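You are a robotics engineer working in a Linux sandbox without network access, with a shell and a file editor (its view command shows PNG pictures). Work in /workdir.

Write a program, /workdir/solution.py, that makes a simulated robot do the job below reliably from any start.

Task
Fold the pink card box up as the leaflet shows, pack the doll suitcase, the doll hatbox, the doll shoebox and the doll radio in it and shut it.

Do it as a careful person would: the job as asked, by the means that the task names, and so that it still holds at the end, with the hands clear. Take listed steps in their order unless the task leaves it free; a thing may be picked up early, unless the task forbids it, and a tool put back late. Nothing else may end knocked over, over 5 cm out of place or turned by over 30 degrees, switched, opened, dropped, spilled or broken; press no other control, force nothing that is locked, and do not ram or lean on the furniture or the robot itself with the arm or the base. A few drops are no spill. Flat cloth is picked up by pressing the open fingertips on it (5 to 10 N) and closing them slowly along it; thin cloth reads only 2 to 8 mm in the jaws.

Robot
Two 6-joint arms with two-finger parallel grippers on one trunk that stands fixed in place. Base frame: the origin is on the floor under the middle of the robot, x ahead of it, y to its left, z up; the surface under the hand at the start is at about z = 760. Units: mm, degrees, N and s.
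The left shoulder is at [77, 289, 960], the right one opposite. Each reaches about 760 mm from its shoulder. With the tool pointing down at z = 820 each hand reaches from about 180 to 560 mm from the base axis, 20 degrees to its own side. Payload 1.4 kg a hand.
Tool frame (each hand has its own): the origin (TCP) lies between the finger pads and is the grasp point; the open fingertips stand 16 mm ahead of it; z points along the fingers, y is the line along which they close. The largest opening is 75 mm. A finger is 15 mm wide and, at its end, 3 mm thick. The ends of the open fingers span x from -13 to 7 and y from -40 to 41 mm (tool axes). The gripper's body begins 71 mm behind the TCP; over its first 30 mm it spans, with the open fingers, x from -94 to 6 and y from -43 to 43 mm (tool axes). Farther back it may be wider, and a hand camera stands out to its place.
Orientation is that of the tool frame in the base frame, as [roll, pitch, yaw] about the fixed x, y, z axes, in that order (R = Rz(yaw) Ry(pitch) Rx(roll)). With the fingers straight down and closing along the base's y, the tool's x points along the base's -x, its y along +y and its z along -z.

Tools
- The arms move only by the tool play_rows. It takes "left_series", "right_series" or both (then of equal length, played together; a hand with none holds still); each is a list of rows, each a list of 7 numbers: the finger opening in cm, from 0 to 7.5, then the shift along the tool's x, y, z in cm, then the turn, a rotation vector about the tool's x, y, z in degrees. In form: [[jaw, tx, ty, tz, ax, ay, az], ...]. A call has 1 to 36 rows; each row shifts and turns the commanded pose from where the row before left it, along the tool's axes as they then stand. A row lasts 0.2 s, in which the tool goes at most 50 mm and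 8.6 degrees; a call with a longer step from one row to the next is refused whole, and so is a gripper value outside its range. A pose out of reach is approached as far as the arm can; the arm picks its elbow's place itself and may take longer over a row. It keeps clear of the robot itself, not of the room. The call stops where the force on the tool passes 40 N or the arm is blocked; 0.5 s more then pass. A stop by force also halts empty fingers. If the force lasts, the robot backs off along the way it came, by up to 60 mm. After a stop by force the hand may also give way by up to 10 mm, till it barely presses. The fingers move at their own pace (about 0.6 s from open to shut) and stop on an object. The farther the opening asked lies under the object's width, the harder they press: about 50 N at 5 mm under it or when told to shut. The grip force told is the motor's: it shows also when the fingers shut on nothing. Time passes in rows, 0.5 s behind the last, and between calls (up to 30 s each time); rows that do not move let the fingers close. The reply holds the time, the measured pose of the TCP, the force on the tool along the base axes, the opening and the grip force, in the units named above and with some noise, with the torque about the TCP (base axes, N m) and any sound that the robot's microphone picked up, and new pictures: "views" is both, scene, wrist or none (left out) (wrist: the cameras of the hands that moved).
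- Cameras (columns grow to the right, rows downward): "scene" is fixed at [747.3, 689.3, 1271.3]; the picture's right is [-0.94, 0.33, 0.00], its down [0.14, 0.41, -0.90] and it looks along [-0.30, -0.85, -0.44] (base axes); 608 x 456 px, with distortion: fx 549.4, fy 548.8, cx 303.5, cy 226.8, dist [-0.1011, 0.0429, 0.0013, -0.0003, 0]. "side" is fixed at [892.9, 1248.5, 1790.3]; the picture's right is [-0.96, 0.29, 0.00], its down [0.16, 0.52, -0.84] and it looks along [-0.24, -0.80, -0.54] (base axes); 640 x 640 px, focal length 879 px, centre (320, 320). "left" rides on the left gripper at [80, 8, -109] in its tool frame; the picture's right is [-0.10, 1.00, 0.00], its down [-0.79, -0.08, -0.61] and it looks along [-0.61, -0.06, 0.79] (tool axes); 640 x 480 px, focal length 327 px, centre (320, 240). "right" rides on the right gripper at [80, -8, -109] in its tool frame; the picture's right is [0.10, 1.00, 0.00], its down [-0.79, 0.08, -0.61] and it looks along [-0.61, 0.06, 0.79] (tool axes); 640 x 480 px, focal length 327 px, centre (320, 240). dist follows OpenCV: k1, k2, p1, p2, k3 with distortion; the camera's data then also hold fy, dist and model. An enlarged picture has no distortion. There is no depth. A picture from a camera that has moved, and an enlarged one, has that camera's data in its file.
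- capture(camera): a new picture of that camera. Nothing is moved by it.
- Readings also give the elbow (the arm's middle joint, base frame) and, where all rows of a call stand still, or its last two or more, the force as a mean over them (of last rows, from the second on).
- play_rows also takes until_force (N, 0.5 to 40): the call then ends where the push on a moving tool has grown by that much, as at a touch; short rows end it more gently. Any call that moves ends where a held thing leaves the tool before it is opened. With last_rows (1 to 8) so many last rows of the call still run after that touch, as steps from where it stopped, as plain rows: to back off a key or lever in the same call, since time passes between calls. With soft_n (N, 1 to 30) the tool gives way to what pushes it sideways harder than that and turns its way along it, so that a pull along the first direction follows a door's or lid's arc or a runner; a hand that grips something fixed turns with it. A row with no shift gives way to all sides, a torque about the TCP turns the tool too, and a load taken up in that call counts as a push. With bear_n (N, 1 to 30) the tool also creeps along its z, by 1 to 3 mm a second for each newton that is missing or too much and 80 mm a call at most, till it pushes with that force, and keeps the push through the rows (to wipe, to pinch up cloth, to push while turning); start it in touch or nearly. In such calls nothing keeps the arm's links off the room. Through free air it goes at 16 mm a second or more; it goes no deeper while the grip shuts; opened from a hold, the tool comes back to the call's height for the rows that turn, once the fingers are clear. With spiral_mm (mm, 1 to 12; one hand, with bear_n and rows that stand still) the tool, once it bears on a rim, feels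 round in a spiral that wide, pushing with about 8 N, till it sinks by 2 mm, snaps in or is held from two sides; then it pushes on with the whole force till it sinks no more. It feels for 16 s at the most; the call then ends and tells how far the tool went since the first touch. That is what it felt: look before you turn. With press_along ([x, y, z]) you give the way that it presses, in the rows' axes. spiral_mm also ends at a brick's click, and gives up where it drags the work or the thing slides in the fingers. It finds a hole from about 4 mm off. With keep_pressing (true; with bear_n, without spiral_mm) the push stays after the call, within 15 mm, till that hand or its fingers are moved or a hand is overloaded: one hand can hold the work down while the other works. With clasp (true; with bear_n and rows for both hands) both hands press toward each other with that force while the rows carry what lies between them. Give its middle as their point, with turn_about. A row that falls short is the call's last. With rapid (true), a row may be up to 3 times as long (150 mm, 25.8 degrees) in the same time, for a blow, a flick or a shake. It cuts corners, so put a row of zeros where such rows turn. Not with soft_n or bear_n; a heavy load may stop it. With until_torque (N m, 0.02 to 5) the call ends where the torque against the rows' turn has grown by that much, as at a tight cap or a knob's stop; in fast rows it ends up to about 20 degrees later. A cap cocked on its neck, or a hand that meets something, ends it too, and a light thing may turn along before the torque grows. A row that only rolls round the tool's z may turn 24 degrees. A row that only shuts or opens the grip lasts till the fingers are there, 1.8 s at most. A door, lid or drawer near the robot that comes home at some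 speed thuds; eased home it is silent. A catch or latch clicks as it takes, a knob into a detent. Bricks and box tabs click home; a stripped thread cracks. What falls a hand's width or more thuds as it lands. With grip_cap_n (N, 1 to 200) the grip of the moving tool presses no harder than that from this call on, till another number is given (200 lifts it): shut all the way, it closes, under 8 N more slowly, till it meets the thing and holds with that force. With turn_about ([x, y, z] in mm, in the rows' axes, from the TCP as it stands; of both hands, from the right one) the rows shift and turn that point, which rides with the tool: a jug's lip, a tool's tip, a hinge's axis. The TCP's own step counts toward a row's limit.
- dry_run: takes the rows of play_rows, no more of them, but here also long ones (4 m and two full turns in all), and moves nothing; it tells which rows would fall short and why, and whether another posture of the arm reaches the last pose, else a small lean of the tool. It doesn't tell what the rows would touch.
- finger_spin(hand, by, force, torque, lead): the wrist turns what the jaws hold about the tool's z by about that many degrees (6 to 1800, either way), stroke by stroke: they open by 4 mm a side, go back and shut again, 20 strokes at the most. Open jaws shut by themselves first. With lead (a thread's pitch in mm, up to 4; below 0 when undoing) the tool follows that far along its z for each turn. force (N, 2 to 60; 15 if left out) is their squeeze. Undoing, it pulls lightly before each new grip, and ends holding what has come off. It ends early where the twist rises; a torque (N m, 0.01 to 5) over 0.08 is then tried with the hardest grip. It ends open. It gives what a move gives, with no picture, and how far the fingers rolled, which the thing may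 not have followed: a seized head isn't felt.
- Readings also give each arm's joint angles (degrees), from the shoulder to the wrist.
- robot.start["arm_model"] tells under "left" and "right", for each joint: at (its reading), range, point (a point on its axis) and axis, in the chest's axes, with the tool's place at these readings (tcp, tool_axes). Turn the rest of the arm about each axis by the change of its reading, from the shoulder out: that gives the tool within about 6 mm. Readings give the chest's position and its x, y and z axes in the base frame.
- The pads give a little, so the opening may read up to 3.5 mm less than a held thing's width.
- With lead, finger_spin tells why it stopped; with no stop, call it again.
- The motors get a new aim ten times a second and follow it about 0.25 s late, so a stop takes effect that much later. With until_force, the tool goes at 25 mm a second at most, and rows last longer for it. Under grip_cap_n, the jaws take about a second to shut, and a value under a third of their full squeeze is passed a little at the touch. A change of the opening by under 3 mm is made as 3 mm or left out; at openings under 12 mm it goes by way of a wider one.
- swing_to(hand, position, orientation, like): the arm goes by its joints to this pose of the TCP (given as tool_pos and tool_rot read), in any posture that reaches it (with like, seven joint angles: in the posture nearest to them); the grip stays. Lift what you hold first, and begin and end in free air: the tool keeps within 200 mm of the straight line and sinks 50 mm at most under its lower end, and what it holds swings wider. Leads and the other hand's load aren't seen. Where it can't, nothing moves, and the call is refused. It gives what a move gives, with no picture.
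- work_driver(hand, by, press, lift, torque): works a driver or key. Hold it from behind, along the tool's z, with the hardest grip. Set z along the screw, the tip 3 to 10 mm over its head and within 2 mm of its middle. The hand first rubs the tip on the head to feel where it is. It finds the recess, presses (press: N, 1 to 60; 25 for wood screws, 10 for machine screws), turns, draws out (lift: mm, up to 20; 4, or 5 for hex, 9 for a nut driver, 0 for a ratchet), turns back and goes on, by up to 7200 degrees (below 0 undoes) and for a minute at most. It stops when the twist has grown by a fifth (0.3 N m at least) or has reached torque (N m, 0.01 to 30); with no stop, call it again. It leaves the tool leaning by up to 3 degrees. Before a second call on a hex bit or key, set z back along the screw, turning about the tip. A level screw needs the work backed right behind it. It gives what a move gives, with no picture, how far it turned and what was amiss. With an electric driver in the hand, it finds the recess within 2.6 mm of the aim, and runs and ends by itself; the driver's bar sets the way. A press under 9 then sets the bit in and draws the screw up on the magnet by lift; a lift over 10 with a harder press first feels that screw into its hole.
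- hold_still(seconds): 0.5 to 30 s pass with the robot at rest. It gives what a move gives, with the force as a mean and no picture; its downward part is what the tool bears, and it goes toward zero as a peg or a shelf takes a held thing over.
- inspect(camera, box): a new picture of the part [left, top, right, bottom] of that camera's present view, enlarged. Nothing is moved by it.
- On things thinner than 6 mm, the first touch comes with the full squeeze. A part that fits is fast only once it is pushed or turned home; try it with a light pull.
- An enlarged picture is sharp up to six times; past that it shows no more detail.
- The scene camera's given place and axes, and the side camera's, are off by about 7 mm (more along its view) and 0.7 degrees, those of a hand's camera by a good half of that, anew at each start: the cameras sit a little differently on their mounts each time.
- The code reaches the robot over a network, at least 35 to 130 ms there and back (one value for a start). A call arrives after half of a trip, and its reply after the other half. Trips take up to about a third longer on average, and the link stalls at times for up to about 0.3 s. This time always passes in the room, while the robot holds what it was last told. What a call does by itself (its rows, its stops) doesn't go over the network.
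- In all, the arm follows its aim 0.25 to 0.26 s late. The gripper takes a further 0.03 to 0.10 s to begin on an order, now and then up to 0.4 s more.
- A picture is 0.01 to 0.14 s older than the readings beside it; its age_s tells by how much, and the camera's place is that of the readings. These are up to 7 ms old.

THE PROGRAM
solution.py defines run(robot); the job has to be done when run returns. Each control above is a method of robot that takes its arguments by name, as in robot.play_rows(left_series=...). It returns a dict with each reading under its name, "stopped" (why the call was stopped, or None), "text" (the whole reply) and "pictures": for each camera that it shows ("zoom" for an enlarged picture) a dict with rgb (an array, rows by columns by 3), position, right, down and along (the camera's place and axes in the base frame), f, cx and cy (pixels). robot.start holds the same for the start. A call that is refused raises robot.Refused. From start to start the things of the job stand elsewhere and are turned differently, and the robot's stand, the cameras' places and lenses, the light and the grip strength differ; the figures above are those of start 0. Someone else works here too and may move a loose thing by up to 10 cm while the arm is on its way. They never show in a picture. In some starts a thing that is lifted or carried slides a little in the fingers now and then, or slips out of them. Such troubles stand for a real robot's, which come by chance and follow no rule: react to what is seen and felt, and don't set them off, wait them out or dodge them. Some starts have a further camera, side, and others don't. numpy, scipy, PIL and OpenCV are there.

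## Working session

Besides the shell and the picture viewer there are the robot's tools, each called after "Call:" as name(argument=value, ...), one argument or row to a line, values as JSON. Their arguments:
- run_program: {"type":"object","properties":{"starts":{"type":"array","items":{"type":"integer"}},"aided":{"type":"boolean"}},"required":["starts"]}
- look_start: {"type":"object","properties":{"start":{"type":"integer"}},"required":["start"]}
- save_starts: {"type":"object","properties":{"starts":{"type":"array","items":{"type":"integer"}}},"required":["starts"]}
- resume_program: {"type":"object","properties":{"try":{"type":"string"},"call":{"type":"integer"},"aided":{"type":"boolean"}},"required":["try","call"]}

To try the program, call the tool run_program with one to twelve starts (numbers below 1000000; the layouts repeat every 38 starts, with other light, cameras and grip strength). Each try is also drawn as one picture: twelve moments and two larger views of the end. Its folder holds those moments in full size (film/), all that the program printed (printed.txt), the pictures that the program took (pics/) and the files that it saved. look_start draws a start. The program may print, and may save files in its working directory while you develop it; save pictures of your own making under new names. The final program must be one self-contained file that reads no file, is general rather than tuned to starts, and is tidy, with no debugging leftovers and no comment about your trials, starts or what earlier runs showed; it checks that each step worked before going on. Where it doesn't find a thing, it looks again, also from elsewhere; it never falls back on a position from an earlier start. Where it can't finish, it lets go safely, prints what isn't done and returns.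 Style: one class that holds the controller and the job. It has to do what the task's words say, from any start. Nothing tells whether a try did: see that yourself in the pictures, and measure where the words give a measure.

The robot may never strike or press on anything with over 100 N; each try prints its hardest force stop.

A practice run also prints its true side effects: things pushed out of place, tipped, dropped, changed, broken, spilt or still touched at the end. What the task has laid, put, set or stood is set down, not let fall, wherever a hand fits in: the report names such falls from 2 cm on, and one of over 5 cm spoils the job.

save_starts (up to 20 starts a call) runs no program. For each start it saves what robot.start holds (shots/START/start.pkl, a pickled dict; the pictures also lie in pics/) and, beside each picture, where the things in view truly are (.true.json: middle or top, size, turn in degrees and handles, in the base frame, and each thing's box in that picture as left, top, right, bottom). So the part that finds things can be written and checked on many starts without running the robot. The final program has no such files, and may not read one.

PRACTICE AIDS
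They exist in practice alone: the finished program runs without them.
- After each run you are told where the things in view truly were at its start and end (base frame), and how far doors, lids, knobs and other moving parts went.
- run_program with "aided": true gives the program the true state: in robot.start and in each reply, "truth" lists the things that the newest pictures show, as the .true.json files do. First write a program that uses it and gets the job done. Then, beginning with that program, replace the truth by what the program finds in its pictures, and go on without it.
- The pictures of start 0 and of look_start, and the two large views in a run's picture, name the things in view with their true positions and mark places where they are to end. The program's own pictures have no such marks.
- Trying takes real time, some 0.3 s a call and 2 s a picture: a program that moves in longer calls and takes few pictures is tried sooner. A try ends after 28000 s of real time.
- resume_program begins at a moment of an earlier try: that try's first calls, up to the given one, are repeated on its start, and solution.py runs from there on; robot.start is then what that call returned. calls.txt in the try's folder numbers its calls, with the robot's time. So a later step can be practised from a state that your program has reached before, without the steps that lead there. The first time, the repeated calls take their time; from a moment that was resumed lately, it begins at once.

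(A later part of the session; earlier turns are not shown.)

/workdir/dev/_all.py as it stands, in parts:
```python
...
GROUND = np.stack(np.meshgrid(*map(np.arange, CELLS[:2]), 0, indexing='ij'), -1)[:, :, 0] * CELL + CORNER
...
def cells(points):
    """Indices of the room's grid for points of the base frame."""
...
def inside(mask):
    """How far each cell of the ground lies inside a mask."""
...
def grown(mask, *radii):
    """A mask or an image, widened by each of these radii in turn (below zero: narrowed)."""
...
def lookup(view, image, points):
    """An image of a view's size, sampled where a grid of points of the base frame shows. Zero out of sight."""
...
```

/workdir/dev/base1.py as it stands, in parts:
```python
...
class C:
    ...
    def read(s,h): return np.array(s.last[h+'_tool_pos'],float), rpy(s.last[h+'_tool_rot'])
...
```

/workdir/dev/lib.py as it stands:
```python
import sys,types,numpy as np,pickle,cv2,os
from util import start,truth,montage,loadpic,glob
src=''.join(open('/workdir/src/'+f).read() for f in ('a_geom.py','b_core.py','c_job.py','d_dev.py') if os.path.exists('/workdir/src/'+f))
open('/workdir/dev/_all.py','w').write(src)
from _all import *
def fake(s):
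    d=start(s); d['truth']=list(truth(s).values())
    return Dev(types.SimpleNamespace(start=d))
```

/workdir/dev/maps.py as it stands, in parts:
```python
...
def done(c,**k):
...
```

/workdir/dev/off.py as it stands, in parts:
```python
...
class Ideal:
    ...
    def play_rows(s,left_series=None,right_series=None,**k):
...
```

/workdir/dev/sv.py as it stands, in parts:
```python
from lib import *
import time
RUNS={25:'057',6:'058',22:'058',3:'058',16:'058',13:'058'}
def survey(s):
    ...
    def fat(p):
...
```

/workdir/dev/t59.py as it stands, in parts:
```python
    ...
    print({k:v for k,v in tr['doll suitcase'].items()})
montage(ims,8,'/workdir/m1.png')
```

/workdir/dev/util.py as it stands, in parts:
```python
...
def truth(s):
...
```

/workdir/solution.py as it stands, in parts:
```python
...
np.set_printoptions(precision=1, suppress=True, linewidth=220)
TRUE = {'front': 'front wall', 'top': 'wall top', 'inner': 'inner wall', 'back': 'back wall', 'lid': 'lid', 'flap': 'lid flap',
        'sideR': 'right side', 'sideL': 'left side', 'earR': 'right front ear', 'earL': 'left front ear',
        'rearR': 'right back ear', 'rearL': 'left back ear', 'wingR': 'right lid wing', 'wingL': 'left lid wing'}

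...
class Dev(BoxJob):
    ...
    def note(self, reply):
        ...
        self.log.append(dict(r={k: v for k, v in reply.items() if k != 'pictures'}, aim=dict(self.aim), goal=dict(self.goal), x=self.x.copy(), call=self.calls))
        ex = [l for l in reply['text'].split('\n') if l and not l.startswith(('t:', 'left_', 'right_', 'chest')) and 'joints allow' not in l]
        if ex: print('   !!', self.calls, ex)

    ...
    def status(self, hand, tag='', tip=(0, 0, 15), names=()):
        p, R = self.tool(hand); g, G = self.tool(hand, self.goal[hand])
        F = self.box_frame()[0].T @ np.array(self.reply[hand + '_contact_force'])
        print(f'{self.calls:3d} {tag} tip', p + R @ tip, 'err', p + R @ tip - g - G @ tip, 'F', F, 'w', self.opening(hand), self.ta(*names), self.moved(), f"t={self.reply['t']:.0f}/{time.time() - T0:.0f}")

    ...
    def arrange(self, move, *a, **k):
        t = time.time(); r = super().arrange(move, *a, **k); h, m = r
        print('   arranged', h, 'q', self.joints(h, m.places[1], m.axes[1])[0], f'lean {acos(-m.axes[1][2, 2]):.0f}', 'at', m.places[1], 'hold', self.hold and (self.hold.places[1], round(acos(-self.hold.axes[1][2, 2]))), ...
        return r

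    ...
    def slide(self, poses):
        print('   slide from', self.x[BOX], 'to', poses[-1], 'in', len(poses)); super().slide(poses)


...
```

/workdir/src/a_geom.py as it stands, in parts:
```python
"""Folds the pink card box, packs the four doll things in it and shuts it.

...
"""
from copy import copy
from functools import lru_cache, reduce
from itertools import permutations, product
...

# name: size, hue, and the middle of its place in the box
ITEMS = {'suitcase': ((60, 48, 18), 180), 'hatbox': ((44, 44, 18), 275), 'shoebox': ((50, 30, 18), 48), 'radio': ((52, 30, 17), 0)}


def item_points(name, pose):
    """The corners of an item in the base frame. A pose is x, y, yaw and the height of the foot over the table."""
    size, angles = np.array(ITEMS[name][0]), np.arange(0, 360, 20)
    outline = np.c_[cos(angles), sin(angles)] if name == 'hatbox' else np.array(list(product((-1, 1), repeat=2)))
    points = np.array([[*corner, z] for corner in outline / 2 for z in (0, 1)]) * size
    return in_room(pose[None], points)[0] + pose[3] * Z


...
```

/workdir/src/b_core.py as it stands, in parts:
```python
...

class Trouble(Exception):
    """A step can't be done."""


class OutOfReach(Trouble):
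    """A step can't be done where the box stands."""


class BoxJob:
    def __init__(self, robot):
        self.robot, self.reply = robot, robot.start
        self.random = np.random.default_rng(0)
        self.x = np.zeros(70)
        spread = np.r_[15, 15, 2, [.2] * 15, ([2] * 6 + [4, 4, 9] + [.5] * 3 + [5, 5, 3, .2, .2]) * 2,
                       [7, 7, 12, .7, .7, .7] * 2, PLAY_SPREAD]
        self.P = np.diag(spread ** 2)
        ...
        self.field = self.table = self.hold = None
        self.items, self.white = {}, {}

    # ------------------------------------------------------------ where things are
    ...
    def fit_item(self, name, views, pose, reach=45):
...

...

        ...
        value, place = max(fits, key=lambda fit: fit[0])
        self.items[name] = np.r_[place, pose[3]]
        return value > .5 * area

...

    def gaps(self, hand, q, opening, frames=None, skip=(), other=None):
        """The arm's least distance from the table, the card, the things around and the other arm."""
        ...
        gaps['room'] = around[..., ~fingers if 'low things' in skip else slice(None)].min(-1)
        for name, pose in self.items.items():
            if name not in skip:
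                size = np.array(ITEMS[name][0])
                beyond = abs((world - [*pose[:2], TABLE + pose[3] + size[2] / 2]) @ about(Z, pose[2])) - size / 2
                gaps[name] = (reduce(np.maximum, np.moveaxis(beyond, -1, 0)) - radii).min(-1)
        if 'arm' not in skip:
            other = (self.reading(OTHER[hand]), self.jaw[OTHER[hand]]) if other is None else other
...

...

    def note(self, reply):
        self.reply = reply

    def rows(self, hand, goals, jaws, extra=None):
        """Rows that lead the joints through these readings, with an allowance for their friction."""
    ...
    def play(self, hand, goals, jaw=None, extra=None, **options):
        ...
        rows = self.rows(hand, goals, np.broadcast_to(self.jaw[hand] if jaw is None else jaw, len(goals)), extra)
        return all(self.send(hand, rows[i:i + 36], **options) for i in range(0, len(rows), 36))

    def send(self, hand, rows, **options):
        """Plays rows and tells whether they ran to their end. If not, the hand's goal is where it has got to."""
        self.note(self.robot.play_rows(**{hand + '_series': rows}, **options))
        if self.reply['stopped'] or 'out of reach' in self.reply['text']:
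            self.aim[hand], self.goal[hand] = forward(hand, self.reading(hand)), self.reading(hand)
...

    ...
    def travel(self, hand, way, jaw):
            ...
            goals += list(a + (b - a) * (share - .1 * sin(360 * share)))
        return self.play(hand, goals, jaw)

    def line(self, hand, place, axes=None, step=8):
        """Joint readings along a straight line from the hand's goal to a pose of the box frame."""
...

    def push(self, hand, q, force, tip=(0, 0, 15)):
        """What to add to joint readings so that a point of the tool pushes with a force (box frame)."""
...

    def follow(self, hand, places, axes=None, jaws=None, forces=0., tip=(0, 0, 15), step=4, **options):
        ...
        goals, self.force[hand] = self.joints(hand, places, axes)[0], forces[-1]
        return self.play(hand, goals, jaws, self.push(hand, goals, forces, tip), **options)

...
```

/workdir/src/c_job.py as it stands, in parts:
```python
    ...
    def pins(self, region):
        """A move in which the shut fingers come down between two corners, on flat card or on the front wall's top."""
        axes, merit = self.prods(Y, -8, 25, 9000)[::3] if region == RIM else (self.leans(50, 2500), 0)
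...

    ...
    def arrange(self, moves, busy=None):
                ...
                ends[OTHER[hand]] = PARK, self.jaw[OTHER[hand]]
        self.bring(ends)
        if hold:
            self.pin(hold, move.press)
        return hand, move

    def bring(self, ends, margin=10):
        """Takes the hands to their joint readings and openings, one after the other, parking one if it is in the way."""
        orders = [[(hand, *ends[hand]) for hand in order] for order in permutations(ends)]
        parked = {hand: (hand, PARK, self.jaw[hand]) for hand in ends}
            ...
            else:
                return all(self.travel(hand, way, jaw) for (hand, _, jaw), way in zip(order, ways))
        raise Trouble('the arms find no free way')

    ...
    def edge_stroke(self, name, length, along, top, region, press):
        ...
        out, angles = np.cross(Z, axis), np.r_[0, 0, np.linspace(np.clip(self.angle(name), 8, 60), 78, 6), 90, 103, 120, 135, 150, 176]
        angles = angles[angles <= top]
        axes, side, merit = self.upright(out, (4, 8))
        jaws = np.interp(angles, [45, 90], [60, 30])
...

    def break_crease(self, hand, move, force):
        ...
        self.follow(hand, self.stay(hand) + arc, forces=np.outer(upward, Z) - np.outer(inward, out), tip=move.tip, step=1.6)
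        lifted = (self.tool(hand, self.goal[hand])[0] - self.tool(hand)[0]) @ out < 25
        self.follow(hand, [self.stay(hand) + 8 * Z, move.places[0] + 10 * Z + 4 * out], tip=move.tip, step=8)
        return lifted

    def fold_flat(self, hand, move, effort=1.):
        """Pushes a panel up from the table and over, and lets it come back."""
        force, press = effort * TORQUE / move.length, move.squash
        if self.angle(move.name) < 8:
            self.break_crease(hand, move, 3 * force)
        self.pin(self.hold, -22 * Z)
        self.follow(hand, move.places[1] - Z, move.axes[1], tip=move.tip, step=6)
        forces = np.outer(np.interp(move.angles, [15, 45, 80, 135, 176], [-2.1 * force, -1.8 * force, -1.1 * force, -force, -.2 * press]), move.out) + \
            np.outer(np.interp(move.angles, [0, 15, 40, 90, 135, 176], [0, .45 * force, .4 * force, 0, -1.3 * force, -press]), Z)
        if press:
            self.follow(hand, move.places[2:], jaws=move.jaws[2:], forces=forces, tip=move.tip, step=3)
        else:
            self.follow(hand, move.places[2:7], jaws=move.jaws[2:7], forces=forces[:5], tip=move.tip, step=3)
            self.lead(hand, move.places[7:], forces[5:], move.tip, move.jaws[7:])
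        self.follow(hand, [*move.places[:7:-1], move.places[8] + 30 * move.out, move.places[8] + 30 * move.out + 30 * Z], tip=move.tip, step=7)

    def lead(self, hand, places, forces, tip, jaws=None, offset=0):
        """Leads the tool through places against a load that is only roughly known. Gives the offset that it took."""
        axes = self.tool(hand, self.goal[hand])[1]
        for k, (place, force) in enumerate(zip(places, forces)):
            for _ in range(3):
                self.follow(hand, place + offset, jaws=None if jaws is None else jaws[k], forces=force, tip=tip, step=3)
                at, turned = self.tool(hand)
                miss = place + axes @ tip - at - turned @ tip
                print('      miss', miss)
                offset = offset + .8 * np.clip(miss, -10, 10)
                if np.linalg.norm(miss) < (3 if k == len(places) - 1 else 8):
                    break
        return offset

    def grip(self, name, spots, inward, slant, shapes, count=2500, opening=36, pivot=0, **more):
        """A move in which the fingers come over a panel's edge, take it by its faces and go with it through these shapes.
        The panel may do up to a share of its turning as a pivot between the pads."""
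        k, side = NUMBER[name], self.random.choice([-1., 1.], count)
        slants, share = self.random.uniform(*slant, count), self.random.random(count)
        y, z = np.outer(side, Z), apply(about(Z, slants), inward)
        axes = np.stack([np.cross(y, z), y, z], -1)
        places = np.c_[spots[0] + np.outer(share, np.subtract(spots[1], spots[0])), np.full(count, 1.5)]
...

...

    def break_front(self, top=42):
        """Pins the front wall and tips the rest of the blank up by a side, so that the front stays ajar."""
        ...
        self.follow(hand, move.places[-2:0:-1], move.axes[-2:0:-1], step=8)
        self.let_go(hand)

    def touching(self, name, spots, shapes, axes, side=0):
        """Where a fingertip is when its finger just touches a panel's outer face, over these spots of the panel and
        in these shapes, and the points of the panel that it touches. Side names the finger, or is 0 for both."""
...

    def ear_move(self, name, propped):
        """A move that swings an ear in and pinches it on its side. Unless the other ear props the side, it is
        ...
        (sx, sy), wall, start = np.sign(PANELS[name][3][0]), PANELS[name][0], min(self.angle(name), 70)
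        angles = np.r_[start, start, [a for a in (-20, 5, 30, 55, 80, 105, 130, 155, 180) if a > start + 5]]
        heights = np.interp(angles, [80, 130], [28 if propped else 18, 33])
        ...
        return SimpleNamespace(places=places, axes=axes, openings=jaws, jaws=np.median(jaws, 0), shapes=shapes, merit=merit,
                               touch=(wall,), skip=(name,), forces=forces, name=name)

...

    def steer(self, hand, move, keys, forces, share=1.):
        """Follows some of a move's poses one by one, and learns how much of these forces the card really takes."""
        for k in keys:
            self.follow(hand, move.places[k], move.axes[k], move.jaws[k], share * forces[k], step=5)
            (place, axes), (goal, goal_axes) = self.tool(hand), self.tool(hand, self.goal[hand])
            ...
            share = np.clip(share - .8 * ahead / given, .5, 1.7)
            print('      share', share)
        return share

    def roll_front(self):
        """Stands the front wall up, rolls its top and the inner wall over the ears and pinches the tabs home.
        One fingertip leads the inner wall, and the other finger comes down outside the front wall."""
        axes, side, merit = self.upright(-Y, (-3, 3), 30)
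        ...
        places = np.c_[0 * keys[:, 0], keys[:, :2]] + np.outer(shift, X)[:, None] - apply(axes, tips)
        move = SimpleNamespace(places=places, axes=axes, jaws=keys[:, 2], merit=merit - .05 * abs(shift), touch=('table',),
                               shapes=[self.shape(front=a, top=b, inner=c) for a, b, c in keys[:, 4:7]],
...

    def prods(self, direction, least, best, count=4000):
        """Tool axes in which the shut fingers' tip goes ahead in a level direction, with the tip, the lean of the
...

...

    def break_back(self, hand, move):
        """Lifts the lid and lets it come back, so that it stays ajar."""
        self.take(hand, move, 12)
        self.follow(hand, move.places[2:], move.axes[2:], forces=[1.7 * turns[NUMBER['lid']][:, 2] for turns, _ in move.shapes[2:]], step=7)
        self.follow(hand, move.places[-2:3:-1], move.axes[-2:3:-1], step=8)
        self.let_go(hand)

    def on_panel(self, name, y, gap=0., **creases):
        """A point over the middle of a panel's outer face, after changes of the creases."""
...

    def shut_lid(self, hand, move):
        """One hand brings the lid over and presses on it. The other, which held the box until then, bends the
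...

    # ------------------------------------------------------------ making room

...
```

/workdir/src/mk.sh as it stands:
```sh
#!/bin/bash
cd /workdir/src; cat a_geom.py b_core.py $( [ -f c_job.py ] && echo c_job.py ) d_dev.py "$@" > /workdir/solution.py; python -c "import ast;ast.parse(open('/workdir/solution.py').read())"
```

```bash
cd /workdir/src; python - <<'E'
s=open('a_geom.py').read()
s=s.replace("# name: size, hue, and the middle of its place in the box\nITEMS = {'suitcase': ((60, 48, 18), 180),","# name: size and hue\nITEMS = {'suitcase': ((60, 42, 18), 180),")
s=s.replace('''def item_points(name, pose):
    """The corners of an item in the base frame. A pose is x, y, yaw and the height of the foot over the table."""
    size, angles = np.array(ITEMS[name][0]), np.arange(0, 360, 20)
    outline = np.c_[cos(angles), sin(angles)] if name == 'hatbox' else np.array(list(product((-1, 1), repeat=2)))
    points = np.array([[*corner, z] for corner in outline / 2 for z in (0, 1)]) * size
    return in_room(pose[None], points)[0] + pose[3] * Z
''','''STOWAGE = np.array([[-84, -54], [84, 62]])  # the part of the box's bottom that its wings and flap leave free


def item_outline(name):
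    """Points around an item's foot and top, from the middle of its foot."""
    angles = np.arange(0, 360, 15)
    ring = np.c_[cos(angles), sin(angles)]
    ring = ring if name == 'hatbox' else ring / abs(ring).max(1, keepdims=True)
    return np.array([[*point, z] for point in ring / 2 for z in (0, 1)]) * ITEMS[name][0]


def item_points(name, pose):
    """An item's outline in the base frame. Its pose is x, y, yaw and the height of its foot over the table."""
    return in_room(pose[None], item_outline(name))[0] + pose[3] * Z
''').replace("((52, 30, 17), 0)}\n\n\nSTOWAGE","((52, 30, 17), 0)}\nSTOWAGE")
open('a_geom.py','w').write(s)

s=open('b_core.py').read()
s=s.replace('''class OutOfReach(Trouble):
    """A step can't be done where the box stands."""
''','''class OutOfReach(Trouble):
    """A step can't be done where the box stands."""


class Stopped(Trouble):
    """A move was stopped on its way."""


class Moved(Trouble):
    """A thing isn't where a step was planned for."""
''')
s=s.replace("        self.items, self.white = {}, {}\n","        self.items, self.white, self.fixed, self.clicks = {}, {}, {}, 0\n")
s=s.replace('''        for name, pose in self.items.items():
            if name not in skip:
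                size = np.array(ITEMS[name][0])
                beyond = abs((world - [*pose[:2], TABLE + pose[3] + size[2] / 2]) @ about(Z, pose[2])) - size / 2
                gaps[name] = (reduce(np.maximum, np.moveaxis(beyond, -1, 0)) - radii).min(-1)
''','''        low = world[..., 2] - radii < TABLE + 60
        for name in self.items.keys() - set(skip):
            gaps[name] = np.full(low.shape, 35.)
            gaps[name][low] = self.item_gap(name, world[low])  - np.broadcast_to(radii, low.shape)[low]
            gaps[name] = gaps[name].min(-1)
''').replace("world[low])  - np","world[low]) - np")
s=s.replace('''    def gaps(self, hand, q, opening''','''    def item_gap(self, name, points):
        """About how far points of the base frame are from an item."""
        pose, size = self.items[name], np.array(ITEMS[name][0])
        x, y, z = np.moveaxis(abs((points - [*pose[:2], TABLE + pose[3] + size[2] / 2]) @ about(Z, pose[2])), -1, 0)
        beside = np.hypot(x, y) - size[0] / 2 if name == 'hatbox' else np.maximum(x - size[0] / 2, y - size[1] / 2)
        return np.maximum(beside, z - size[2] / 2)

    def gaps(self, hand, q, opening''')
s=s.replace('''    def note(self, reply):
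        self.reply = reply

''','')
s=s.replace('''        return all(self.send(hand, rows[i:i + 36], **options) for i in range(0, len(rows), 36))
''','''        if not all(self.send(hand, rows[i:i + 36], **options) for i in range(0, len(rows), 36)):
            raise Stopped(f"the {hand} arm was stopped: {self.reply['stopped'] or 'out of reach'}")
''')
s=s.replace('''        self.note(self.robot.play_rows(**{hand + '_series': rows}, **options))
''','''        self.reply = self.robot.play_rows(**{hand + '_series': rows}, **options)
        self.clicks += self.reply['text'].count('click')
''')
s=s.replace("        return self.play(hand, goals, jaw)\n","        self.play(hand, goals, jaw)\n").replace("        return self.play(hand, goals, jaws, self.push","        self.play(hand, goals, jaws, self.push")
a=s.index("    def line(self"); b=s.index("    def push(self"); s=s[:a]+s[b:]
s=s.replace('''        self.items[name] = np.r_[place, pose[3]]
''','''        self.items[name] = np.r_[place[:2], pose[2] + (name != 'hatbox') * ((place[2] - pose[2] + 90) % 180 - 90), pose[3]]
''')
s=s.rstrip()+'''

    def look_around(self):
        """Finds the blank, the items and what stands around them, and learns the errors of arms and cameras."""
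        first = [self.develop(name, picture) for name, picture in self.reply['pictures'].items()]
        self.fixed = {picture['name']: picture for picture in first if picture['name'] in FIXED}
        self.find_box(first)
        pictures = self.survey()
        self.bring({'left': (PARK, 75)})
        fixed = [self.shoot(name) for name in self.fixed]
        if self.find_box(fixed + pictures) < 1e5:
            raise Trouble("the blank isn't to be seen")
        for picture in fixed + sorted(pictures, key=self.card_shown, reverse=True):
            self.study(picture, tries=6)
        self.find_items(fixed + pictures)
        self.map_room(fixed + pictures)
        for hand in SIDE:
            self.calibrate(hand)
            self.bring({hand: (PARK, 75)})

    def card_shown(self, picture):
        marks = self.edge_marks(picture, self.x, 10, self.arm_mask(picture, self.x))
        return len(marks['sought']) if marks else 0

    def close_up(self, name):
        """An enlarged picture of the box from a fixed camera."""
        picture = self.fixed[name]
        axes, eye = self.camera(picture, self.x)
        pixels, size = project(picture, (card_points(self.shape()) - eye) @ axes), np.array(picture['rgb'].shape[1::-1])
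        half = np.minimum(max((np.ptp(pixels, axis=0) / 2 + 35) / [4, 3]) * np.array([4, 3]), size / 2)
        middle = np.clip((pixels.min(0) + pixels.max(0)) / 2, half, size - half)
        return self.shoot(name, [*middle - half, *middle + half])

    def look(self, **expected):
        """Brings the estimate up to date, after a step that should have left some creases at these angles."""
        self.x[CREASES] = self.angles(**expected)
        pictures = [self.close_up(name) for name in self.fixed] + [self.shoot(hand) for hand in SIDE]
        self.update(pictures, list(expected))
'''
open('b_core.py','w').write(s)

s=open('c_job.py').read()
s=s.replace('''        self.bring(ends)
        if hold:
''','''        self.bring(ends)
        if not busy:
            pose = self.x[BOX]
            self.look()
            if (abs(self.x[BOX] - pose) > [9, 9, 4]).any():
                raise Moved('the box has moved')
        if hold:
''')
s=s.replace('''                return all(self.travel(hand, way, jaw) for (hand, _, jaw), way in zip(order, ways))
''','''                for (hand, _, jaw), way in zip(order, ways):
                    self.travel(hand, way, jaw)
                return
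''')
s=s.replace('''        angles = angles[angles <= top]
''','''        angles = np.r_[angles[angles < top - 4], top]
''')
a=s.index("        lifted = (self.tool"); b=s.index("    def grip(self")
s=s[:a]+'''        self.follow(hand, [self.stay(hand) + 8 * Z, move.places[0] + 10 * Z + 4 * out], tip=move.tip, step=8)

    def fold_flat(self, moves, tries):
        """Pushes a panel up from the table and over, and lets it come back."""
        hand, move = self.arrange(moves)
        force, press = TORQUE / move.length, move.squash
        if self.angle(move.name) < 3.5:
            self.break_crease(hand, move, (3 + .5 * tries) * force)
            self.look(**{move.name: 8})
            if self.angle(move.name) < 3.5:
                return
        self.pin(self.hold, -22 * Z)
        self.follow(hand, move.places[1] - Z, move.axes[1], tip=move.tip, step=6)
        inward = np.interp(move.angles, [15, 45, 80, 135, 176], [2.1 * force, 1.8 * force, 1.1 * force, force, .2 * press])
        upward = np.interp(move.angles, [0, 15, 40, 90, 135, 176], [0, .45 * force, .4 * force, 0, -1.3 * force, -press])
        forces = np.outer(upward, Z) - np.outer(inward, move.out)
        if press:
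            with suppress(Stopped):
                self.follow(hand, move.places[2:], jaws=move.jaws[2:], forces=forces, tip=move.tip, step=3)
        else:
            self.follow(hand, move.places[2:6], jaws=move.jaws[2:6], forces=forces[:4], tip=move.tip, step=3)
            self.lead(hand, move.places[6:], .7 * forces[4:], move.tip, move.jaws[6:])
        clear = move.places[8] + 30 * move.out
        self.follow(hand, [*move.places[:7:-1], clear, clear + 30 * Z], tip=move.tip, step=7)
        self.look(**{move.name: 90 if press else 55})

    def lead(self, hand, places, forces, tip, jaws=None, offset=0, along_force=False):
        """Leads the tool through places against a load that is only roughly known. Gives the offset that it took."""
        axes = self.tool(hand, self.goal[hand])[1]
        for k, (place, force) in enumerate(zip(places, forces)):
            for _ in range(3):
                self.follow(hand, place + offset, jaws=None if jaws is None else jaws[k], forces=force, tip=tip, step=3)
                at, turned = self.tool(hand)
                miss = place + axes @ tip - at - turned @ tip
                if along_force:
                    miss = unit(force) * (miss @ unit(force))
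                self.trace('miss', miss)
                offset = offset + .8 * np.clip(miss, -10, 10)
                if np.linalg.norm(miss) < (3 if k == len(places) - 1 else 8):
                    break
        return offset

'''+s[b:]
a=s.index("    def break_front("); b=s.index("    def touching(")
s=s[:a]+'''    def tipping_moves(self, top):
        """Moves that tip the rest of the blank up by a side, while its front wall is held down."""
        shapes = [self.shape('front', front=a) for a in np.linspace(0, top, 5)[1:]]
        return [self.grip(name, [(s * 131, 15), (s * 131, 50)], -s * X, (-45, 45), shapes, region=((-22, -92), (22, -83)), press=-22 * Z)
                for name, s in (('sideL', -1), ('sideR', 1))]

    def break_front(self, moves, _):
        """Bends the front wall's crease, so that the wall stays ajar."""
        hand, move = self.arrange(moves)
        self.take(hand, move)
        self.follow(hand, move.places[2:], move.axes[2:], forces=2.5 * move.axes[2:] @ move.axes[1].T @ Z, step=6)
        self.follow(hand, move.places[-2:0:-1], move.axes[-2:0:-1], step=8)
        self.let_go(hand)
        self.unpin()
        self.look(front=8)

'''+s[b:]
s=s.replace('''    def ear_move(self, name, propped):''','''    def ear_move(self, name):''')
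s=s.replace('''        angles = np.r_[start, start, [a for a in (-20''','''        propped = max(self.angle(ear + name[-1]) for ear in ('ear', 'rear') if ear != name[:-1]) > 70
        angles = np.r_[start, start, [a for a in (-20''')
a=s.index("                               touch=(wall,), skip=(name,)"); b=s.index("    def steer(")
s=s[:a]+'''                               touch=(wall,), skip=(name,), forces=forces, name=name, propped=propped,
                               region=((-70, -100), (70, 110)), press=-16 * Z)

    def fold_ear(self, moves, _):
        """Folds an ear so far that it springs back to square."""
        hand, move = self.arrange(moves)
        self.follow(hand, move.places[1], move.axes[1], move.openings[1], step=9)
        self.follow(hand, move.places[2:], move.axes[2:], move.openings[2:], move.forces[2:], step=6)
        place = move.places[-1] * [0, 1, 1] + np.sign(move.places[-1, 0]) * (89 if move.propped else 96) * X
        self.follow(hand, [place, place + 36 * Z], jaws=12, step=6)
        self.look(**{move.name: 90})

'''+s[b:]
s=s.replace('''    def steer(self, hand, move, keys, forces, share=1.):
        """Follows some of a move's poses one by one, and learns how much of these forces the card really takes."""
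        for k in keys:
''','''    def steer(self, hand, move, keys):
        """Follows some of a move's poses one by one, and learns how much of its forces the card really takes."""
        forces, share = move.forces, 1
        for k in keys:
''').replace('''            print('      share', share)
        return share

    def roll_front(self):
        """Stands the front wall up, rolls its top and the inner wall over the ears and pinches the tabs home.
        One fingertip leads the inner wall, and the other finger comes down outside the front wall."""''','''            self.trace('share', share)

    def roll_move(self):
        """A move in which one fingertip stands the front wall up and rolls its top and the inner wall over the
        ears, while the other finger comes down outside the front wall."""''')
a=s.index("        move = SimpleNamespace(places=places, axes=axes, jaws=keys[:, 2]"); b=s.index("    def prods(")
s=s[:a]+'''        return SimpleNamespace(places=places, axes=axes, jaws=keys[:, 2], merit=merit - .05 * abs(shift), touch=('table',),
                               shapes=[self.shape(front=a, top=b, inner=c) for a, b, c in keys[:, 4:7]], skip=('front', 'top', 'inner'),
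                               forces=np.c_[0 * keys[:, 0], keys[:, 7:]], tip=tips[:, -1], region=((-70, 5), (70, 60)), press=-22 * Z)

    def roll_front(self, moves, _):
        """Rolls the front wall, pinches the inner wall against it and presses the tabs into their slots."""
        hand, move = self.arrange(moves)
        self.follow(hand, move.places[1], move.axes[1], step=7)
        self.follow(hand, move.places[2:8], move.axes[2:8], move.jaws[2:8], move.forces[2:8], step=6)
        self.steer(hand, move, range(8, 13))
        self.follow(hand, move.places[13:16], move.axes[13:16], move.jaws[13:16], move.forces[13:16])
        low = move.places[15] + 6 * Z
        self.follow(hand, low)
        self.clamp(hand, 0, 24)
        self.follow(hand, [self.stay(hand)] * 3, forces=np.outer([-8, -14, -20], Z))
        self.follow(hand, self.stay(hand))
        self.clamp(hand, 26)
        self.follow(hand, low + np.outer([0, 70], Z), jaws=26, step=6)
        self.look(front=90, top=78, inner=101)

    def tab_move(self):
        """A move in which the fingertips come down on the front wall's top."""
        axes, _, merit = self.upright(-Y, (-3, 3), 30)
        tips, shift = foremost(axes, -Z), self.random.uniform(-40, 40, len(axes))
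        places = (np.outer(shift, X) + [0, -67, 52] - apply(axes, tips))[:, None] + [25 * Z, 0 * Z]
        return SimpleNamespace(places=places, axes=axes[:, None], jaws=[4, 4], shapes=[self.shape()] * 2, tip=tips,
                               merit=merit - .05 * abs(shift), touch=(), skip=('front', 'top', 'inner', 'earL', 'earR'))

    def press_tabs(self, moves, _):
        hand, move = self.arrange(moves)
        self.follow(hand, move.places[[1] * 5], move.axes[1], forces=np.outer([0, -6, -13, -20, -25], Z), tip=move.tip)
        self.follow(hand, move.places[::-1], tip=move.tip, step=6)
        self.look(top=89, inner=90)

'''+s[b:]
s=s.replace('''    def break_back(self, hand, move):
        """Lifts the lid and lets it come back, so that it stays ajar."""
''','''    def break_back(self, moves, _):
        """Lifts the lid and lets it come back, so that it stays ajar."""
        hand, move = self.arrange(moves)
''').replace('''        self.follow(hand, move.places[-2:3:-1], move.axes[-2:3:-1], step=8)
        self.let_go(hand)
''','''        self.follow(hand, move.places[-2:3:-1], move.axes[-2:3:-1], step=8)
        self.let_go(hand)
        self.look(back=28, lid=2)
''')
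a=s.index("    def shut_lid("); b=s.index("    # ------------------------------------------------------------ making room")
s=s[:a]+'''    def shut_lid(self, moves, _):
        """One hand brings the lid over and presses on it. The other, which held the box until then, bends the
        flap in, so that it goes down behind the front wall. There it springs against the wall and holds the lid."""
        def on_lid(lid):
            return move.places[-1] + self.on_panel('lid', 185, back=90, lid=lid) - self.on_panel('lid', 185, back=90, lid=62)

        def pressing(lid, force):
            """The force on the lid that holds it against its crease and against a force on the flap's edge."""
            normal = self.shape(back=90, lid=lid)[0][NUMBER['lid']][:, 2]
            push = normal * (.9 * TORQUE + 110 * force[2] + 15 * force[1]) / 65
            return push - max(force[1] + push[1], 0) * Y

        hand, move = self.arrange(moves)
        self.follow(hand, move.places[1], move.axes[1], tip=move.tip, step=8)
        self.follow(hand, move.places[2:], forces=move.forces[2:], tip=move.tip, step=6)
        self.x[CREASES], hold, self.hold = self.angles(back=90, lid=62), self.hold, None
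        self.follow(hold.hand, hold.places[1] + [0 * Z, 8 * Z - 4 * Y, 25 * Z - 50 * Y], tip=hold.tip, step=7)
        other, tuck = self.arrange([self.tuck_move()], busy=hand)
        self.look(back=90, lid=62)
        self.follow(other, tuck.places[1], tip=tuck.tip, step=6)
        offset = 0
        for place, force, lid in list(zip(tuck.places, tuck.forces, tuck.lids))[2:]:
            self.follow(other, place + offset, forces=force, tip=tuck.tip)
            self.follow(hand, on_lid(lid), forces=pressing(lid, force), tip=move.tip)
            offset = self.lead(other, [place], [force], tuck.tip, offset=offset)
        force = force + 1.5 * Z
        self.follow(other, place + offset - 2 * Z, forces=force, tip=tuck.tip)
        lower = self.lead(hand, [on_lid(72), on_lid(80)], [pressing(72, force), pressing(80, force)], move.tip, along_force=True)
        self.follow(other, [self.stay(other) + 8 * Z - 6 * Y, place + 30 * Z - 30 * Y], tip=tuck.tip, step=6)
        self.lead(hand, [on_lid(91)], [pressing(91, 2 * Z)], move.tip, offset=lower / 2, along_force=True)
        self.follow(hand, [self.stay(hand), on_lid(90) + 50 * Z], tip=move.tip, step=6)
        self.look(back=90, lid=90, flap=90)

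    # ------------------------------------------------------------ packing

    def item_frame(self, name):
        """An item's axes and the middle of its foot, in the box frame."""
        (axes, origin), pose = self.box_frame(), self.items[name]
        return about(Z, pose[2] - self.x[2]), (np.r_[pose[:2], TABLE + pose[3]] - origin) @ axes

    def packed(self, name):
        axes, foot = self.item_frame(name)
        points = (item_outline(name) @ axes.T + foot)[:, :2]
        return abs(np.clip(points, *STOWAGE) - points).max() < 5

    def picks(self, name, count=4000):
        """Moves in which a hand takes an item from where it lies. Their grips are tool poses in the item's frame."""
        (axes, foot), size, moves = self.item_frame(name), ITEMS[name][0], []
        for yaw, width in ((0, size[1]), (90, size[0])):
            yaws = self.random.uniform(0, 360, count) if name == 'hatbox' else yaw + self.random.choice([0., 180.], count)
            pitches, rolls = self.random.uniform(-70, 60, count), self.random.uniform(-11, 11, count) * self.random.random(count)
            tools = about(Z, yaws) @ about(Y, pitches) @ about(X, rolls) @ DOWN
            heights = 3.5 + abs(sin(rolls)) * (width / 2 + 12) - apply(tools, foremost(tools, -Z))[:, 2]
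            grips = apply(tools, [1, 0, -9]) * [1, 1, 0] + np.outer(heights, Z)
            places = np.stack([grips + 35 * (Z - tools[..., 2]), grips], 1) @ axes.T + foot
            moves.append(SimpleNamespace(
                places=places, axes=(axes @ tools)[:, None].repeat(2, 1), jaws=[min(width + 26, 75)] * 2, shapes=[self.shape()] * 2,
                merit=-.08 * abs(pitches) - .2 * abs(rolls) - max(width - 50, 0) / 3, touch=(), skip=(name, 'low things'),
                grip=grips, tool=tools, width=width))
        return moves

    def lays(self, name, feet, yaws, merit, count=1500):
        """Moves that set an item down at one of some poses of the box frame, in a grip that can take it up."""
        moves = []
        for pick, hand in product(self.picks(name), SIDE):
            numbers, _, merits = self.options(hand, pick, 60)
            if len(numbers) and len(feet):
                which, pose = self.random.integers(len(numbers), size=count), self.random.integers(len(feet), size=count)
                grips, tools, turns = pick.grip[numbers[which]], pick.tool[numbers[which]], about(Z, yaws[pose])
                places = (apply(turns, grips) + feet[pose])[:, None] + [68 * Z, 0 * Z]
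                moves.append(varied(pick, places=places, axes=(turns @ tools)[:, None], jaws=[pick.width + 12] * 2, hands=[hand],
                                    merit=merits[which] + merit[pose], grip=grips, tool=tools, foot=feet[pose], yaw=yaws[pose],
                                    wide=pick.jaws[0], item=name))
        return moves

    def pack_moves(self, name, count=6000):
        """Moves that set an item down in a free corner of the box."""
        feet = np.c_[self.random.uniform(*STOWAGE + [[15], [-15]], (count, 2)), np.full(count, 3.5)]
        yaws = 90 * self.random.integers(4, size=count) + self.random.normal(0, 12 if name != 'hatbox' else 45, count)
        points = item_outline(name) @ about(Z, -yaws) + feet[:, None]
        walls = np.minimum(points[..., :2] - STOWAGE[0], STOWAGE[1] - points[..., :2]).min(1)
        others = [self.item_gap(other, in_room(self.x[None, BOX], points)[0]).min(1) for other in self.items if other != name]
        others = np.min(others, 0)
        good = (walls.min(1) > 0) & (others > 7)
        return self.lays(name, feet[good], yaws[good], (.3 * np.minimum(others, 14) - .2 * abs(walls - 5).sum(1))[good])

    def spot(self, name, hand):
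        """Looks for an item near where it should be, and then everywhere."""
        pictures = [self.shoot(hand)]
        if self.fit_item(name, [self.view(pictures[0])], self.items[name]):
            return
        raise Moved(f'the {name} is not there')

    def carry(self, moves, _):
        """Takes an item up and sets it down elsewhere."""
        hand, move, q, _ = self.choose(moves)
        name, pose = move.item, self.items[move.item]

        def pick():
            axes, foot = self.item_frame(name)
            return np.array([move.grip + 35 * (Z - move.tool[:, 2]), move.grip]) @ axes.T + foot, axes @ move.tool

        self.unpin()
        places, axes = pick()
        self.bring({hand: (self.joints(hand, places[0], axes)[0], move.wide), OTHER[hand]: (PARK, 75)})
        self.spot(name, hand)
        if (abs(self.items[name] - pose)[:3] > [25, 25, 15]).any():
            raise Moved(f'the {name} has moved')
        places, axes = pick()
        self.follow(hand, [places[0], .5 * (places[0] + places[1]), places[1]], axes, step=6)
        self.lead(hand, places[1:], [0 * Z], TIP)
        if abs(self.clamp(hand, 0, 14) - move.width) > 8:
            self.clamp(hand, move.wide)
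            raise Trouble(f'the fingers missed the {name}')
        self.follow(hand, [places[1] + 20 * Z, places[0]], step=7)
        del self.items[name]
        self.items[name] = pose
        self.bring({hand: (q[0], 0)}, margin=25)
        self.look()
        self.follow(hand, move.places, move.axes, step=6)
        self.clamp(hand, move.jaws[1])
        self.follow(hand, move.places[0], step=8)
        self.items[name] = np.r_[in_room(self.x[None, BOX], move.foot[None])[0, 0, :2], move.yaw + self.x[2], 3]
        self.spot(name, hand)

'''+s[b:]
s=s.replace('''            self.let_go(hand)
            self.slid()
''','''            self.let_go(hand)
            self.doubt(BOX, [8, 8, 3])
            self.look()
''')
s=s.rstrip()+'''

    # ------------------------------------------------------------ the job

    def steps(self):
        """The job, in groups of steps. The steps of a group may be taken in any order."""
        def fold(name, least, after, moves, action, **more):
            return SimpleNamespace(**dict(name=name, done=lambda: self.angle(name) >= least, after={name: after},
                                          moves=moves, action=action, tries=0) | more)

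        def side(name):
            return fold(name, 82, 90, lambda job: [job.edge_stroke(name, 48.1, (-40, 40), 176, MIDDLE, 32)], self.fold_flat)

        def ear(name):
            return fold(name, 78, 90, lambda job: [job.ear_move(name)], self.fold_ear)

        def wing(name, left, right):
            return fold(name, 86, 92, lambda job: [job.edge_stroke(name, 40, (182, 220), 176, ((left, 150), (right, 225)), 9)],
                        self.fold_flat)

        def pack(name):
            return SimpleNamespace(name=name, done=lambda: self.packed(name), after={}, moves=lambda job: job.pack_moves(name),
                                   action=self.carry, tries=0)

        front = fold('front', 4, 8, lambda job: job.tipping_moves(42 + 8 * front.tries), self.break_front)
        roll = fold('inner', 75, 90, lambda job: [job.roll_move()], self.roll_front, after=dict(front=90, top=90, inner=90))
        tabs = fold('tabs', 0, 0, lambda job: [job.tab_move()], self.press_tabs, after={}, done=lambda: self.clicks > 1)
        flap = fold('flap', 42, 55, lambda job: [job.edge_stroke('flap', 40.3, (-40, 40), 108 + 8 * flap.tries, ((-45, 125), (45, 190)), 0)],
                    self.fold_flat)
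        back = fold('back', 14, 28, lambda job: job.back_moves(), self.break_back)
        lid = fold('lid', 84, 90, lambda job: [job.lid_move()], self.shut_lid)
        return [[side('sideL'), side('sideR')], [ear('rearL'), ear('rearR'), ear('earL'), ear('earR')], [front], [roll], [tabs],
                [wing('wingL', -25, 70), wing('wingR', -70, 25), flap], [back], [pack(name) for name in ITEMS], [lid]]

    def advance(self, groups):
        """Takes a step of the first group, or moves the box so that one can be taken."""
        for step in sorted(groups[0], key=lambda step: step.tries):
            if step.tries == 4:
                raise GivenUp(f'the {step.name} did not come right')
            with suppress(OutOfReach):
                self.trace('STEP', step.name)
                step.action(step.moves(self), step.tries)
                step.tries += 1
                return
        self.make_room(groups)

    def withdraw(self):
        """Lets go and lifts the hands off the work."""
        self.hold = None
        for hand in SIDE:
            place, axes = self.tool(hand)
            if place[2] < 110:
                with suppress(Stopped):
                    self.follow(hand, self.stay(hand))
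                    self.clamp(hand, min(self.opening(hand) + 14, 75))
                    self.follow(hand, [place + 12 * (Z - axes[:, 2]), place + 60 * Z - 25 * axes[:, 2]], step=7)

    def work(self):
        groups = self.steps()
        try:
            self.look_around()
            for _ in range(70):
                while groups and all(step.done() for step in groups[0]):
                    groups.pop(0)
                if not groups:
                    break
                try:
                    self.advance([[step for step in groups[0] if not step.done()], *groups[1:]])
                except Moved as trouble:
                    print(trouble)
                except Trouble as trouble:
                    print(trouble)
                    self.withdraw()
                    self.look()
        except (GivenUp, Trouble) as trouble:
            print(trouble)
            self.withdraw()
        with suppress(Trouble):
            self.unpin()
            self.bring({hand: (PARK, 75) for hand in SIDE})
        left = [step.name for group in groups for step in group if not step.done()]
        print('not done: ' + ', '.join(left) if left else 'the box is folded, packed and shut')
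'''
s=s.replace("def fold(name, least, after, moves, action, **more):","def fold(name, least, rest, moves, action, **more):").replace("after={name: after},","after={name: rest},")
open('c_job.py','w').write(s)
s=open('b_core.py').read()
s=s.replace('''class Trouble(Exception):
    """A step can't be done."""
''','''class GivenUp(Exception):
    """The job can't be finished."""


class Trouble(Exception):
    """A step can't be done."""
''')
open('b_core.py','w').write(s)
s=open('a_geom.py').read()
s=s.replace("from copy import copy\n","from contextlib import suppress\nfrom copy import copy\n")
open('a_geom.py','w').write(s)
E
cp d_dev.py ../dev/d_dev_old1.py
cat > d_dev.py <<'E'


import pickle, time, os, inspect, traceback
np.set_printoptions(precision=1, suppress=True, linewidth=220)
TRUE = {'front': 'front wall', 'top': 'wall top', 'inner': 'inner wall', 'back': 'back wall', 'lid': 'lid', 'flap': 'lid flap',
        'sideR': 'right side', 'sideL': 'left side', 'earR': 'right front ear', 'earL': 'left front ear',
        'rearR': 'right back ear', 'rearL': 'left back ear', 'wingR': 'right lid wing', 'wingL': 'left lid wing'}
T0 = time.time()


def slim(p):
    return {k: (cv2.imencode('.png', v)[1] if k == 'rgb' else v) for k, v in p.items() if k != 'image'}


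class Spy:
    def __init__(self, robot, job):
        self.robot, self.job, self.start = robot, job, robot.start

    def __getattr__(self, name):
        def call(**k):
            r = getattr(self.robot, name)(**k); j = self.job
            j.calls += 1; j.take_truth(r)
            if name == 'play_rows':
                ex = [l for l in r['text'].split('\n') if l and not l.startswith(('t:', 'left_', 'right_', 'chest')) and 'joints allow' not in l]
                if ex: j.say('   !!', j.calls, [e[:130] for e in ex], loud=not all(e.startswith('heard') for e in ex))
            return r
        return call


class Dev(BoxJob):
    cheat, record, quiet = True, True, True

    def __init__(self, robot):
        self.tr, self.calls, self.looks, self.shown = {}, 0, 0, {}
        super().__init__(Spy(robot, self))
        self.take_truth(robot.start)

    def say(self, *a, loud=False):
        with open('log.txt', 'a') as f: print(*a, file=f)
        if loud or not self.quiet: print(*a)

    def trace(self, *a):
        self.say('     ', *a)

    def take_truth(self, reply):
        self.fresh = {t['name'].replace('pink card box', '').strip(): t for t in reply.get('truth', [])}
        self.tr.update(self.fresh)

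    def ta(self):
        out = []
        for n, m in TRUE.items():
            if m in self.tr and abs(self.tr[m]['now'] - self.shown.get(n, 0)) > .9:
                self.shown[n] = self.tr[m]['now']; out.append(f"{n}={self.shown[n]:.0f}")
        if '' in self.tr and abs(self.tb() - self.shown.get('box', 0)).max() > 1.5:
            self.shown['box'] = self.tb(); out.append(f'box {self.tb()}')
        return ' '.join(out)

    def tb(self):
        t = self.tr['']; return np.array([*t['centre'][:2], t['yaw']])

    def true_angles(self):
        return np.array([self.tr[TRUE[n]]['now'] if TRUE.get(n) in self.tr else self.angle(n) for n in NAMES])

    def status(self, hand, tag='', tip=(0, 0, 15)):
        p, R = self.tool(hand); g, G = self.tool(hand, self.goal[hand])
        F = self.box_frame()[0].T @ np.array(self.reply[hand + '_contact_force'])
        self.say(f'{self.calls:3d} {tag} tip', p + R @ tip, 'err', p + R @ tip - g - G @ tip, 'F', F, 'w', self.opening(hand), self.ta(), f"t={self.reply['t']:.0f}/{time.time() - T0:.0f}")

    def follow(self, hand, places, axes=None, jaws=None, forces=0., tip=(0, 0, 15), step=4, **options):
        who = inspect.stack()[1].function
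        try: super().follow(hand, places, axes, jaws, forces, tip, step, **options)
        finally: self.status(hand, hand[0] + ' ' + who, tip)

    def choose(self, moves, busy=None):
        t = time.time(); r = super().choose(moves, busy); h, m, q, hold = r
        if inspect.stack()[1].function != 'can':
            self.say('   chose', h, 'q', q[1], f'lean {acos(-m.axes[1][2, 2]):.0f}', 'at', m.places[1], 'hold', hold and (hold.places[1], round(acos(-hold.axes[1][2, 2]))), f'{time.time() - t:.0f}s')
        return r

    def update(self, pictures, names):
        self.looks += 1
        if self.record:
            pickle.dump(dict(x=self.x, P=self.P, names=names, pics=[slim(p) for p in pictures], true=self.true_angles(), tb=self.tb() if '' in self.tr else None, white=self.white,
                             who=[f.function for f in inspect.stack()[2:4]], calls=self.calls), open(f'look{self.looks:03d}.pkl', 'wb'))
        if not self.cheat:
            return super().update(pictures, names)
        if not hasattr(self, 'tb0'): self.tb0 = self.x[BOX] - self.tb()
        off = (self.x[BOX] - self.tb() - self.tb0 + 180) % 360 - 180
        if abs(off).max() > 4: self.x[BOX] -= off
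        self.x[CREASES] = self.true_angles(); self.forget(CREASES, .5); self.doubt(BOX, [1, 1, .4])
        for p in pictures: self.study(p)
        self.say(f'   look {self.looks} box off', (self.x[BOX] - self.tb() - self.tb0 + 180) % 360 - 180, self.ta())
        self.x[CREASES] = self.true_angles()

    def slide(self, poses):
        self.say('   slide from', self.x[BOX], 'to', poses[-1], 'in', len(poses)); super().slide(poses)

    def advance(self, groups):
        self.save(f'at{self.calls:03d}.pkl')
        self.say(f'ADVANCE call {self.calls}', [s.name for s in groups[0]])
        try: super().advance(groups)
        except Trouble as e: self.say('TROUBLE', e); raise

    def save(self, name):
        if not self.record: return
        keep = {k: getattr(self, k) for k in ('x', 'P', 'aim', 'goal', 'jaw', 'items', 'calls', 'tr', 'force', 'hold', 'tb0', 'white', 'clicks', 'looks') if hasattr(self, k)}
        pickle.dump(keep, open(name, 'wb'))
        if not os.path.exists('room.pkl'):
            pickle.dump(dict(field=np.float16(self.field), table=self.table, fixed={n: slim(p) | dict(rgb=p['rgb']) for n, p in self.fixed.items()}), open('room.pkl', 'wb'))

    def load(self, folder, call):
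        self.__dict__.update(pickle.load(open(f'{folder}/at{call:03d}.pkl', 'rb'))); self.__dict__.update(pickle.load(open(f'{folder}/room.pkl', 'rb')))
        self.field = np.float32(self.field); self.take_truth(self.reply); self.look_around = lambda: None

    def go(self):
        try: self.work()
        except Exception: print(traceback.format_exc()[-900:])
        print(f"t={self.reply['t']:.0f} real {time.time() - T0:.0f} cpu {time.process_time():.0f}")
E
cat > e19.py <<'E'


def run(robot):
    Dev(robot).go()
E
./mk.sh e19.py; python -m pyflakes ../solution.py 2>&1 | head
```

```text
python3.13: No module named pyflakes
```

```bash
cd /workdir/dev; cat > mkmaps.py <<'E'
from sv import *
import _all
def cloth(s):
    c=fake(s); p=c.develop('side',c.reply['pictures']['side']); v=c.view(p); im=lookup(v,v.image,GROUND+2*Z)
    m=(im[...,2]>im[...,0]*1.1)&(im[...,1]>im[...,0]*1.05)&(im[...,0]>.6*im[...,2])&(im[...,0]>60)
    T=truth(s); tray=np.mean([T['doll '+n]['centre'] for n in ITEMS],0)
    m&=(np.linalg.norm(GROUND-tray,axis=-1)<480)&(GROUND[...,0]>tray[0])&(GROUND[...,1]>tray[1]-330)
    lab,n=ndimage.label(grown(m,2,-4,2)); k=np.bincount(lab.ravel())[1:].argmax()+1
    return GROUND[lab==k].mean(0),(lab==k).sum()
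x,P,al,tr=pickle.load(open('/tmp/cal13.pkl','rb')); c=fake(13); c.x=x
for p in al: p['image']=np.float32(p['image'])
c.find_items(al); keep={}; df=_all.distance_field
_all.distance_field=lambda h:(keep.update(h=h),df(h))[1]
c.map_room(al); H=keep['h']; tray=np.mean([p[:2] for p in c.items.values()],0)
H[np.linalg.norm(GROUND[...,:2]-tray,axis=-1)<150]=0
ref=cloth(13)[0]; SQ=(3,5,10,16,20,27,29,36); ims=[]
B,o=c.box_frame(); tie=B@[-200,180,0]+o
for s in range(38):
    at,n=cloth(s); R=about(Z,-45. if s in SQ else 0.); G=(GROUND-at)@R.T+ref
    h=H[cells(G[...,:2])]*((G[...,0]>60)&(G[...,1]>-795))
    T=truth(s); its={n:np.r_[T['doll '+n]['centre'][:2],T['doll '+n]['yaw'],4.] for n in ITEMS}
    tc=np.mean([p[:2] for p in its.values()],0); L=(GROUND-np.r_[tc,0])@about(Z,its['suitcase'][2]-4)
    h=np.where((abs(L[...,0])<106)&(abs(L[...,1])<96),12,h)
    edge=(G[...,:2]-[326,115])@unit(np.array([1.,-1.]))
    t=T['pink card box']; pose=np.r_[t['centre'][:2],t['yaw']]; cp=in_room(pose[None],card_points(c.shape()))[0]
    card=np.zeros(h.shape); card[cells(cp[:,:2])]=1; card=grown(card,4,-4); h=h*(card==0)
    tab=((edge>0)&(grown(h>0,4)==0)&(np.linalg.norm(G-tie,axis=-1)>45)&(GROUND[...,0]>185)|(grown(card,5)>0))&(h==0)
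    pickle.dump((h,inside(tab),its),open(f'/workdir/dev/maps/{s}.pkl','wb'))
    im=cv2.applyColorMap(np.uint8(np.clip(h/330,0,1)*255),cv2.COLORMAP_TURBO)[...,::-1].copy(); im[tab]=90; im[card>0]=(255,150,170); im[:36,73:247]//=2
    im=im[190:10:-1,250:30:-1].copy(); cv2.putText(im,f'{s} {n}',(2,12),0,.45,(255,255,255)); ims.append(im)
montage(ims,7,'/workdir/m1.png')
E
mkdir -p maps; python mkmaps.py
```

```text
(no output)
```

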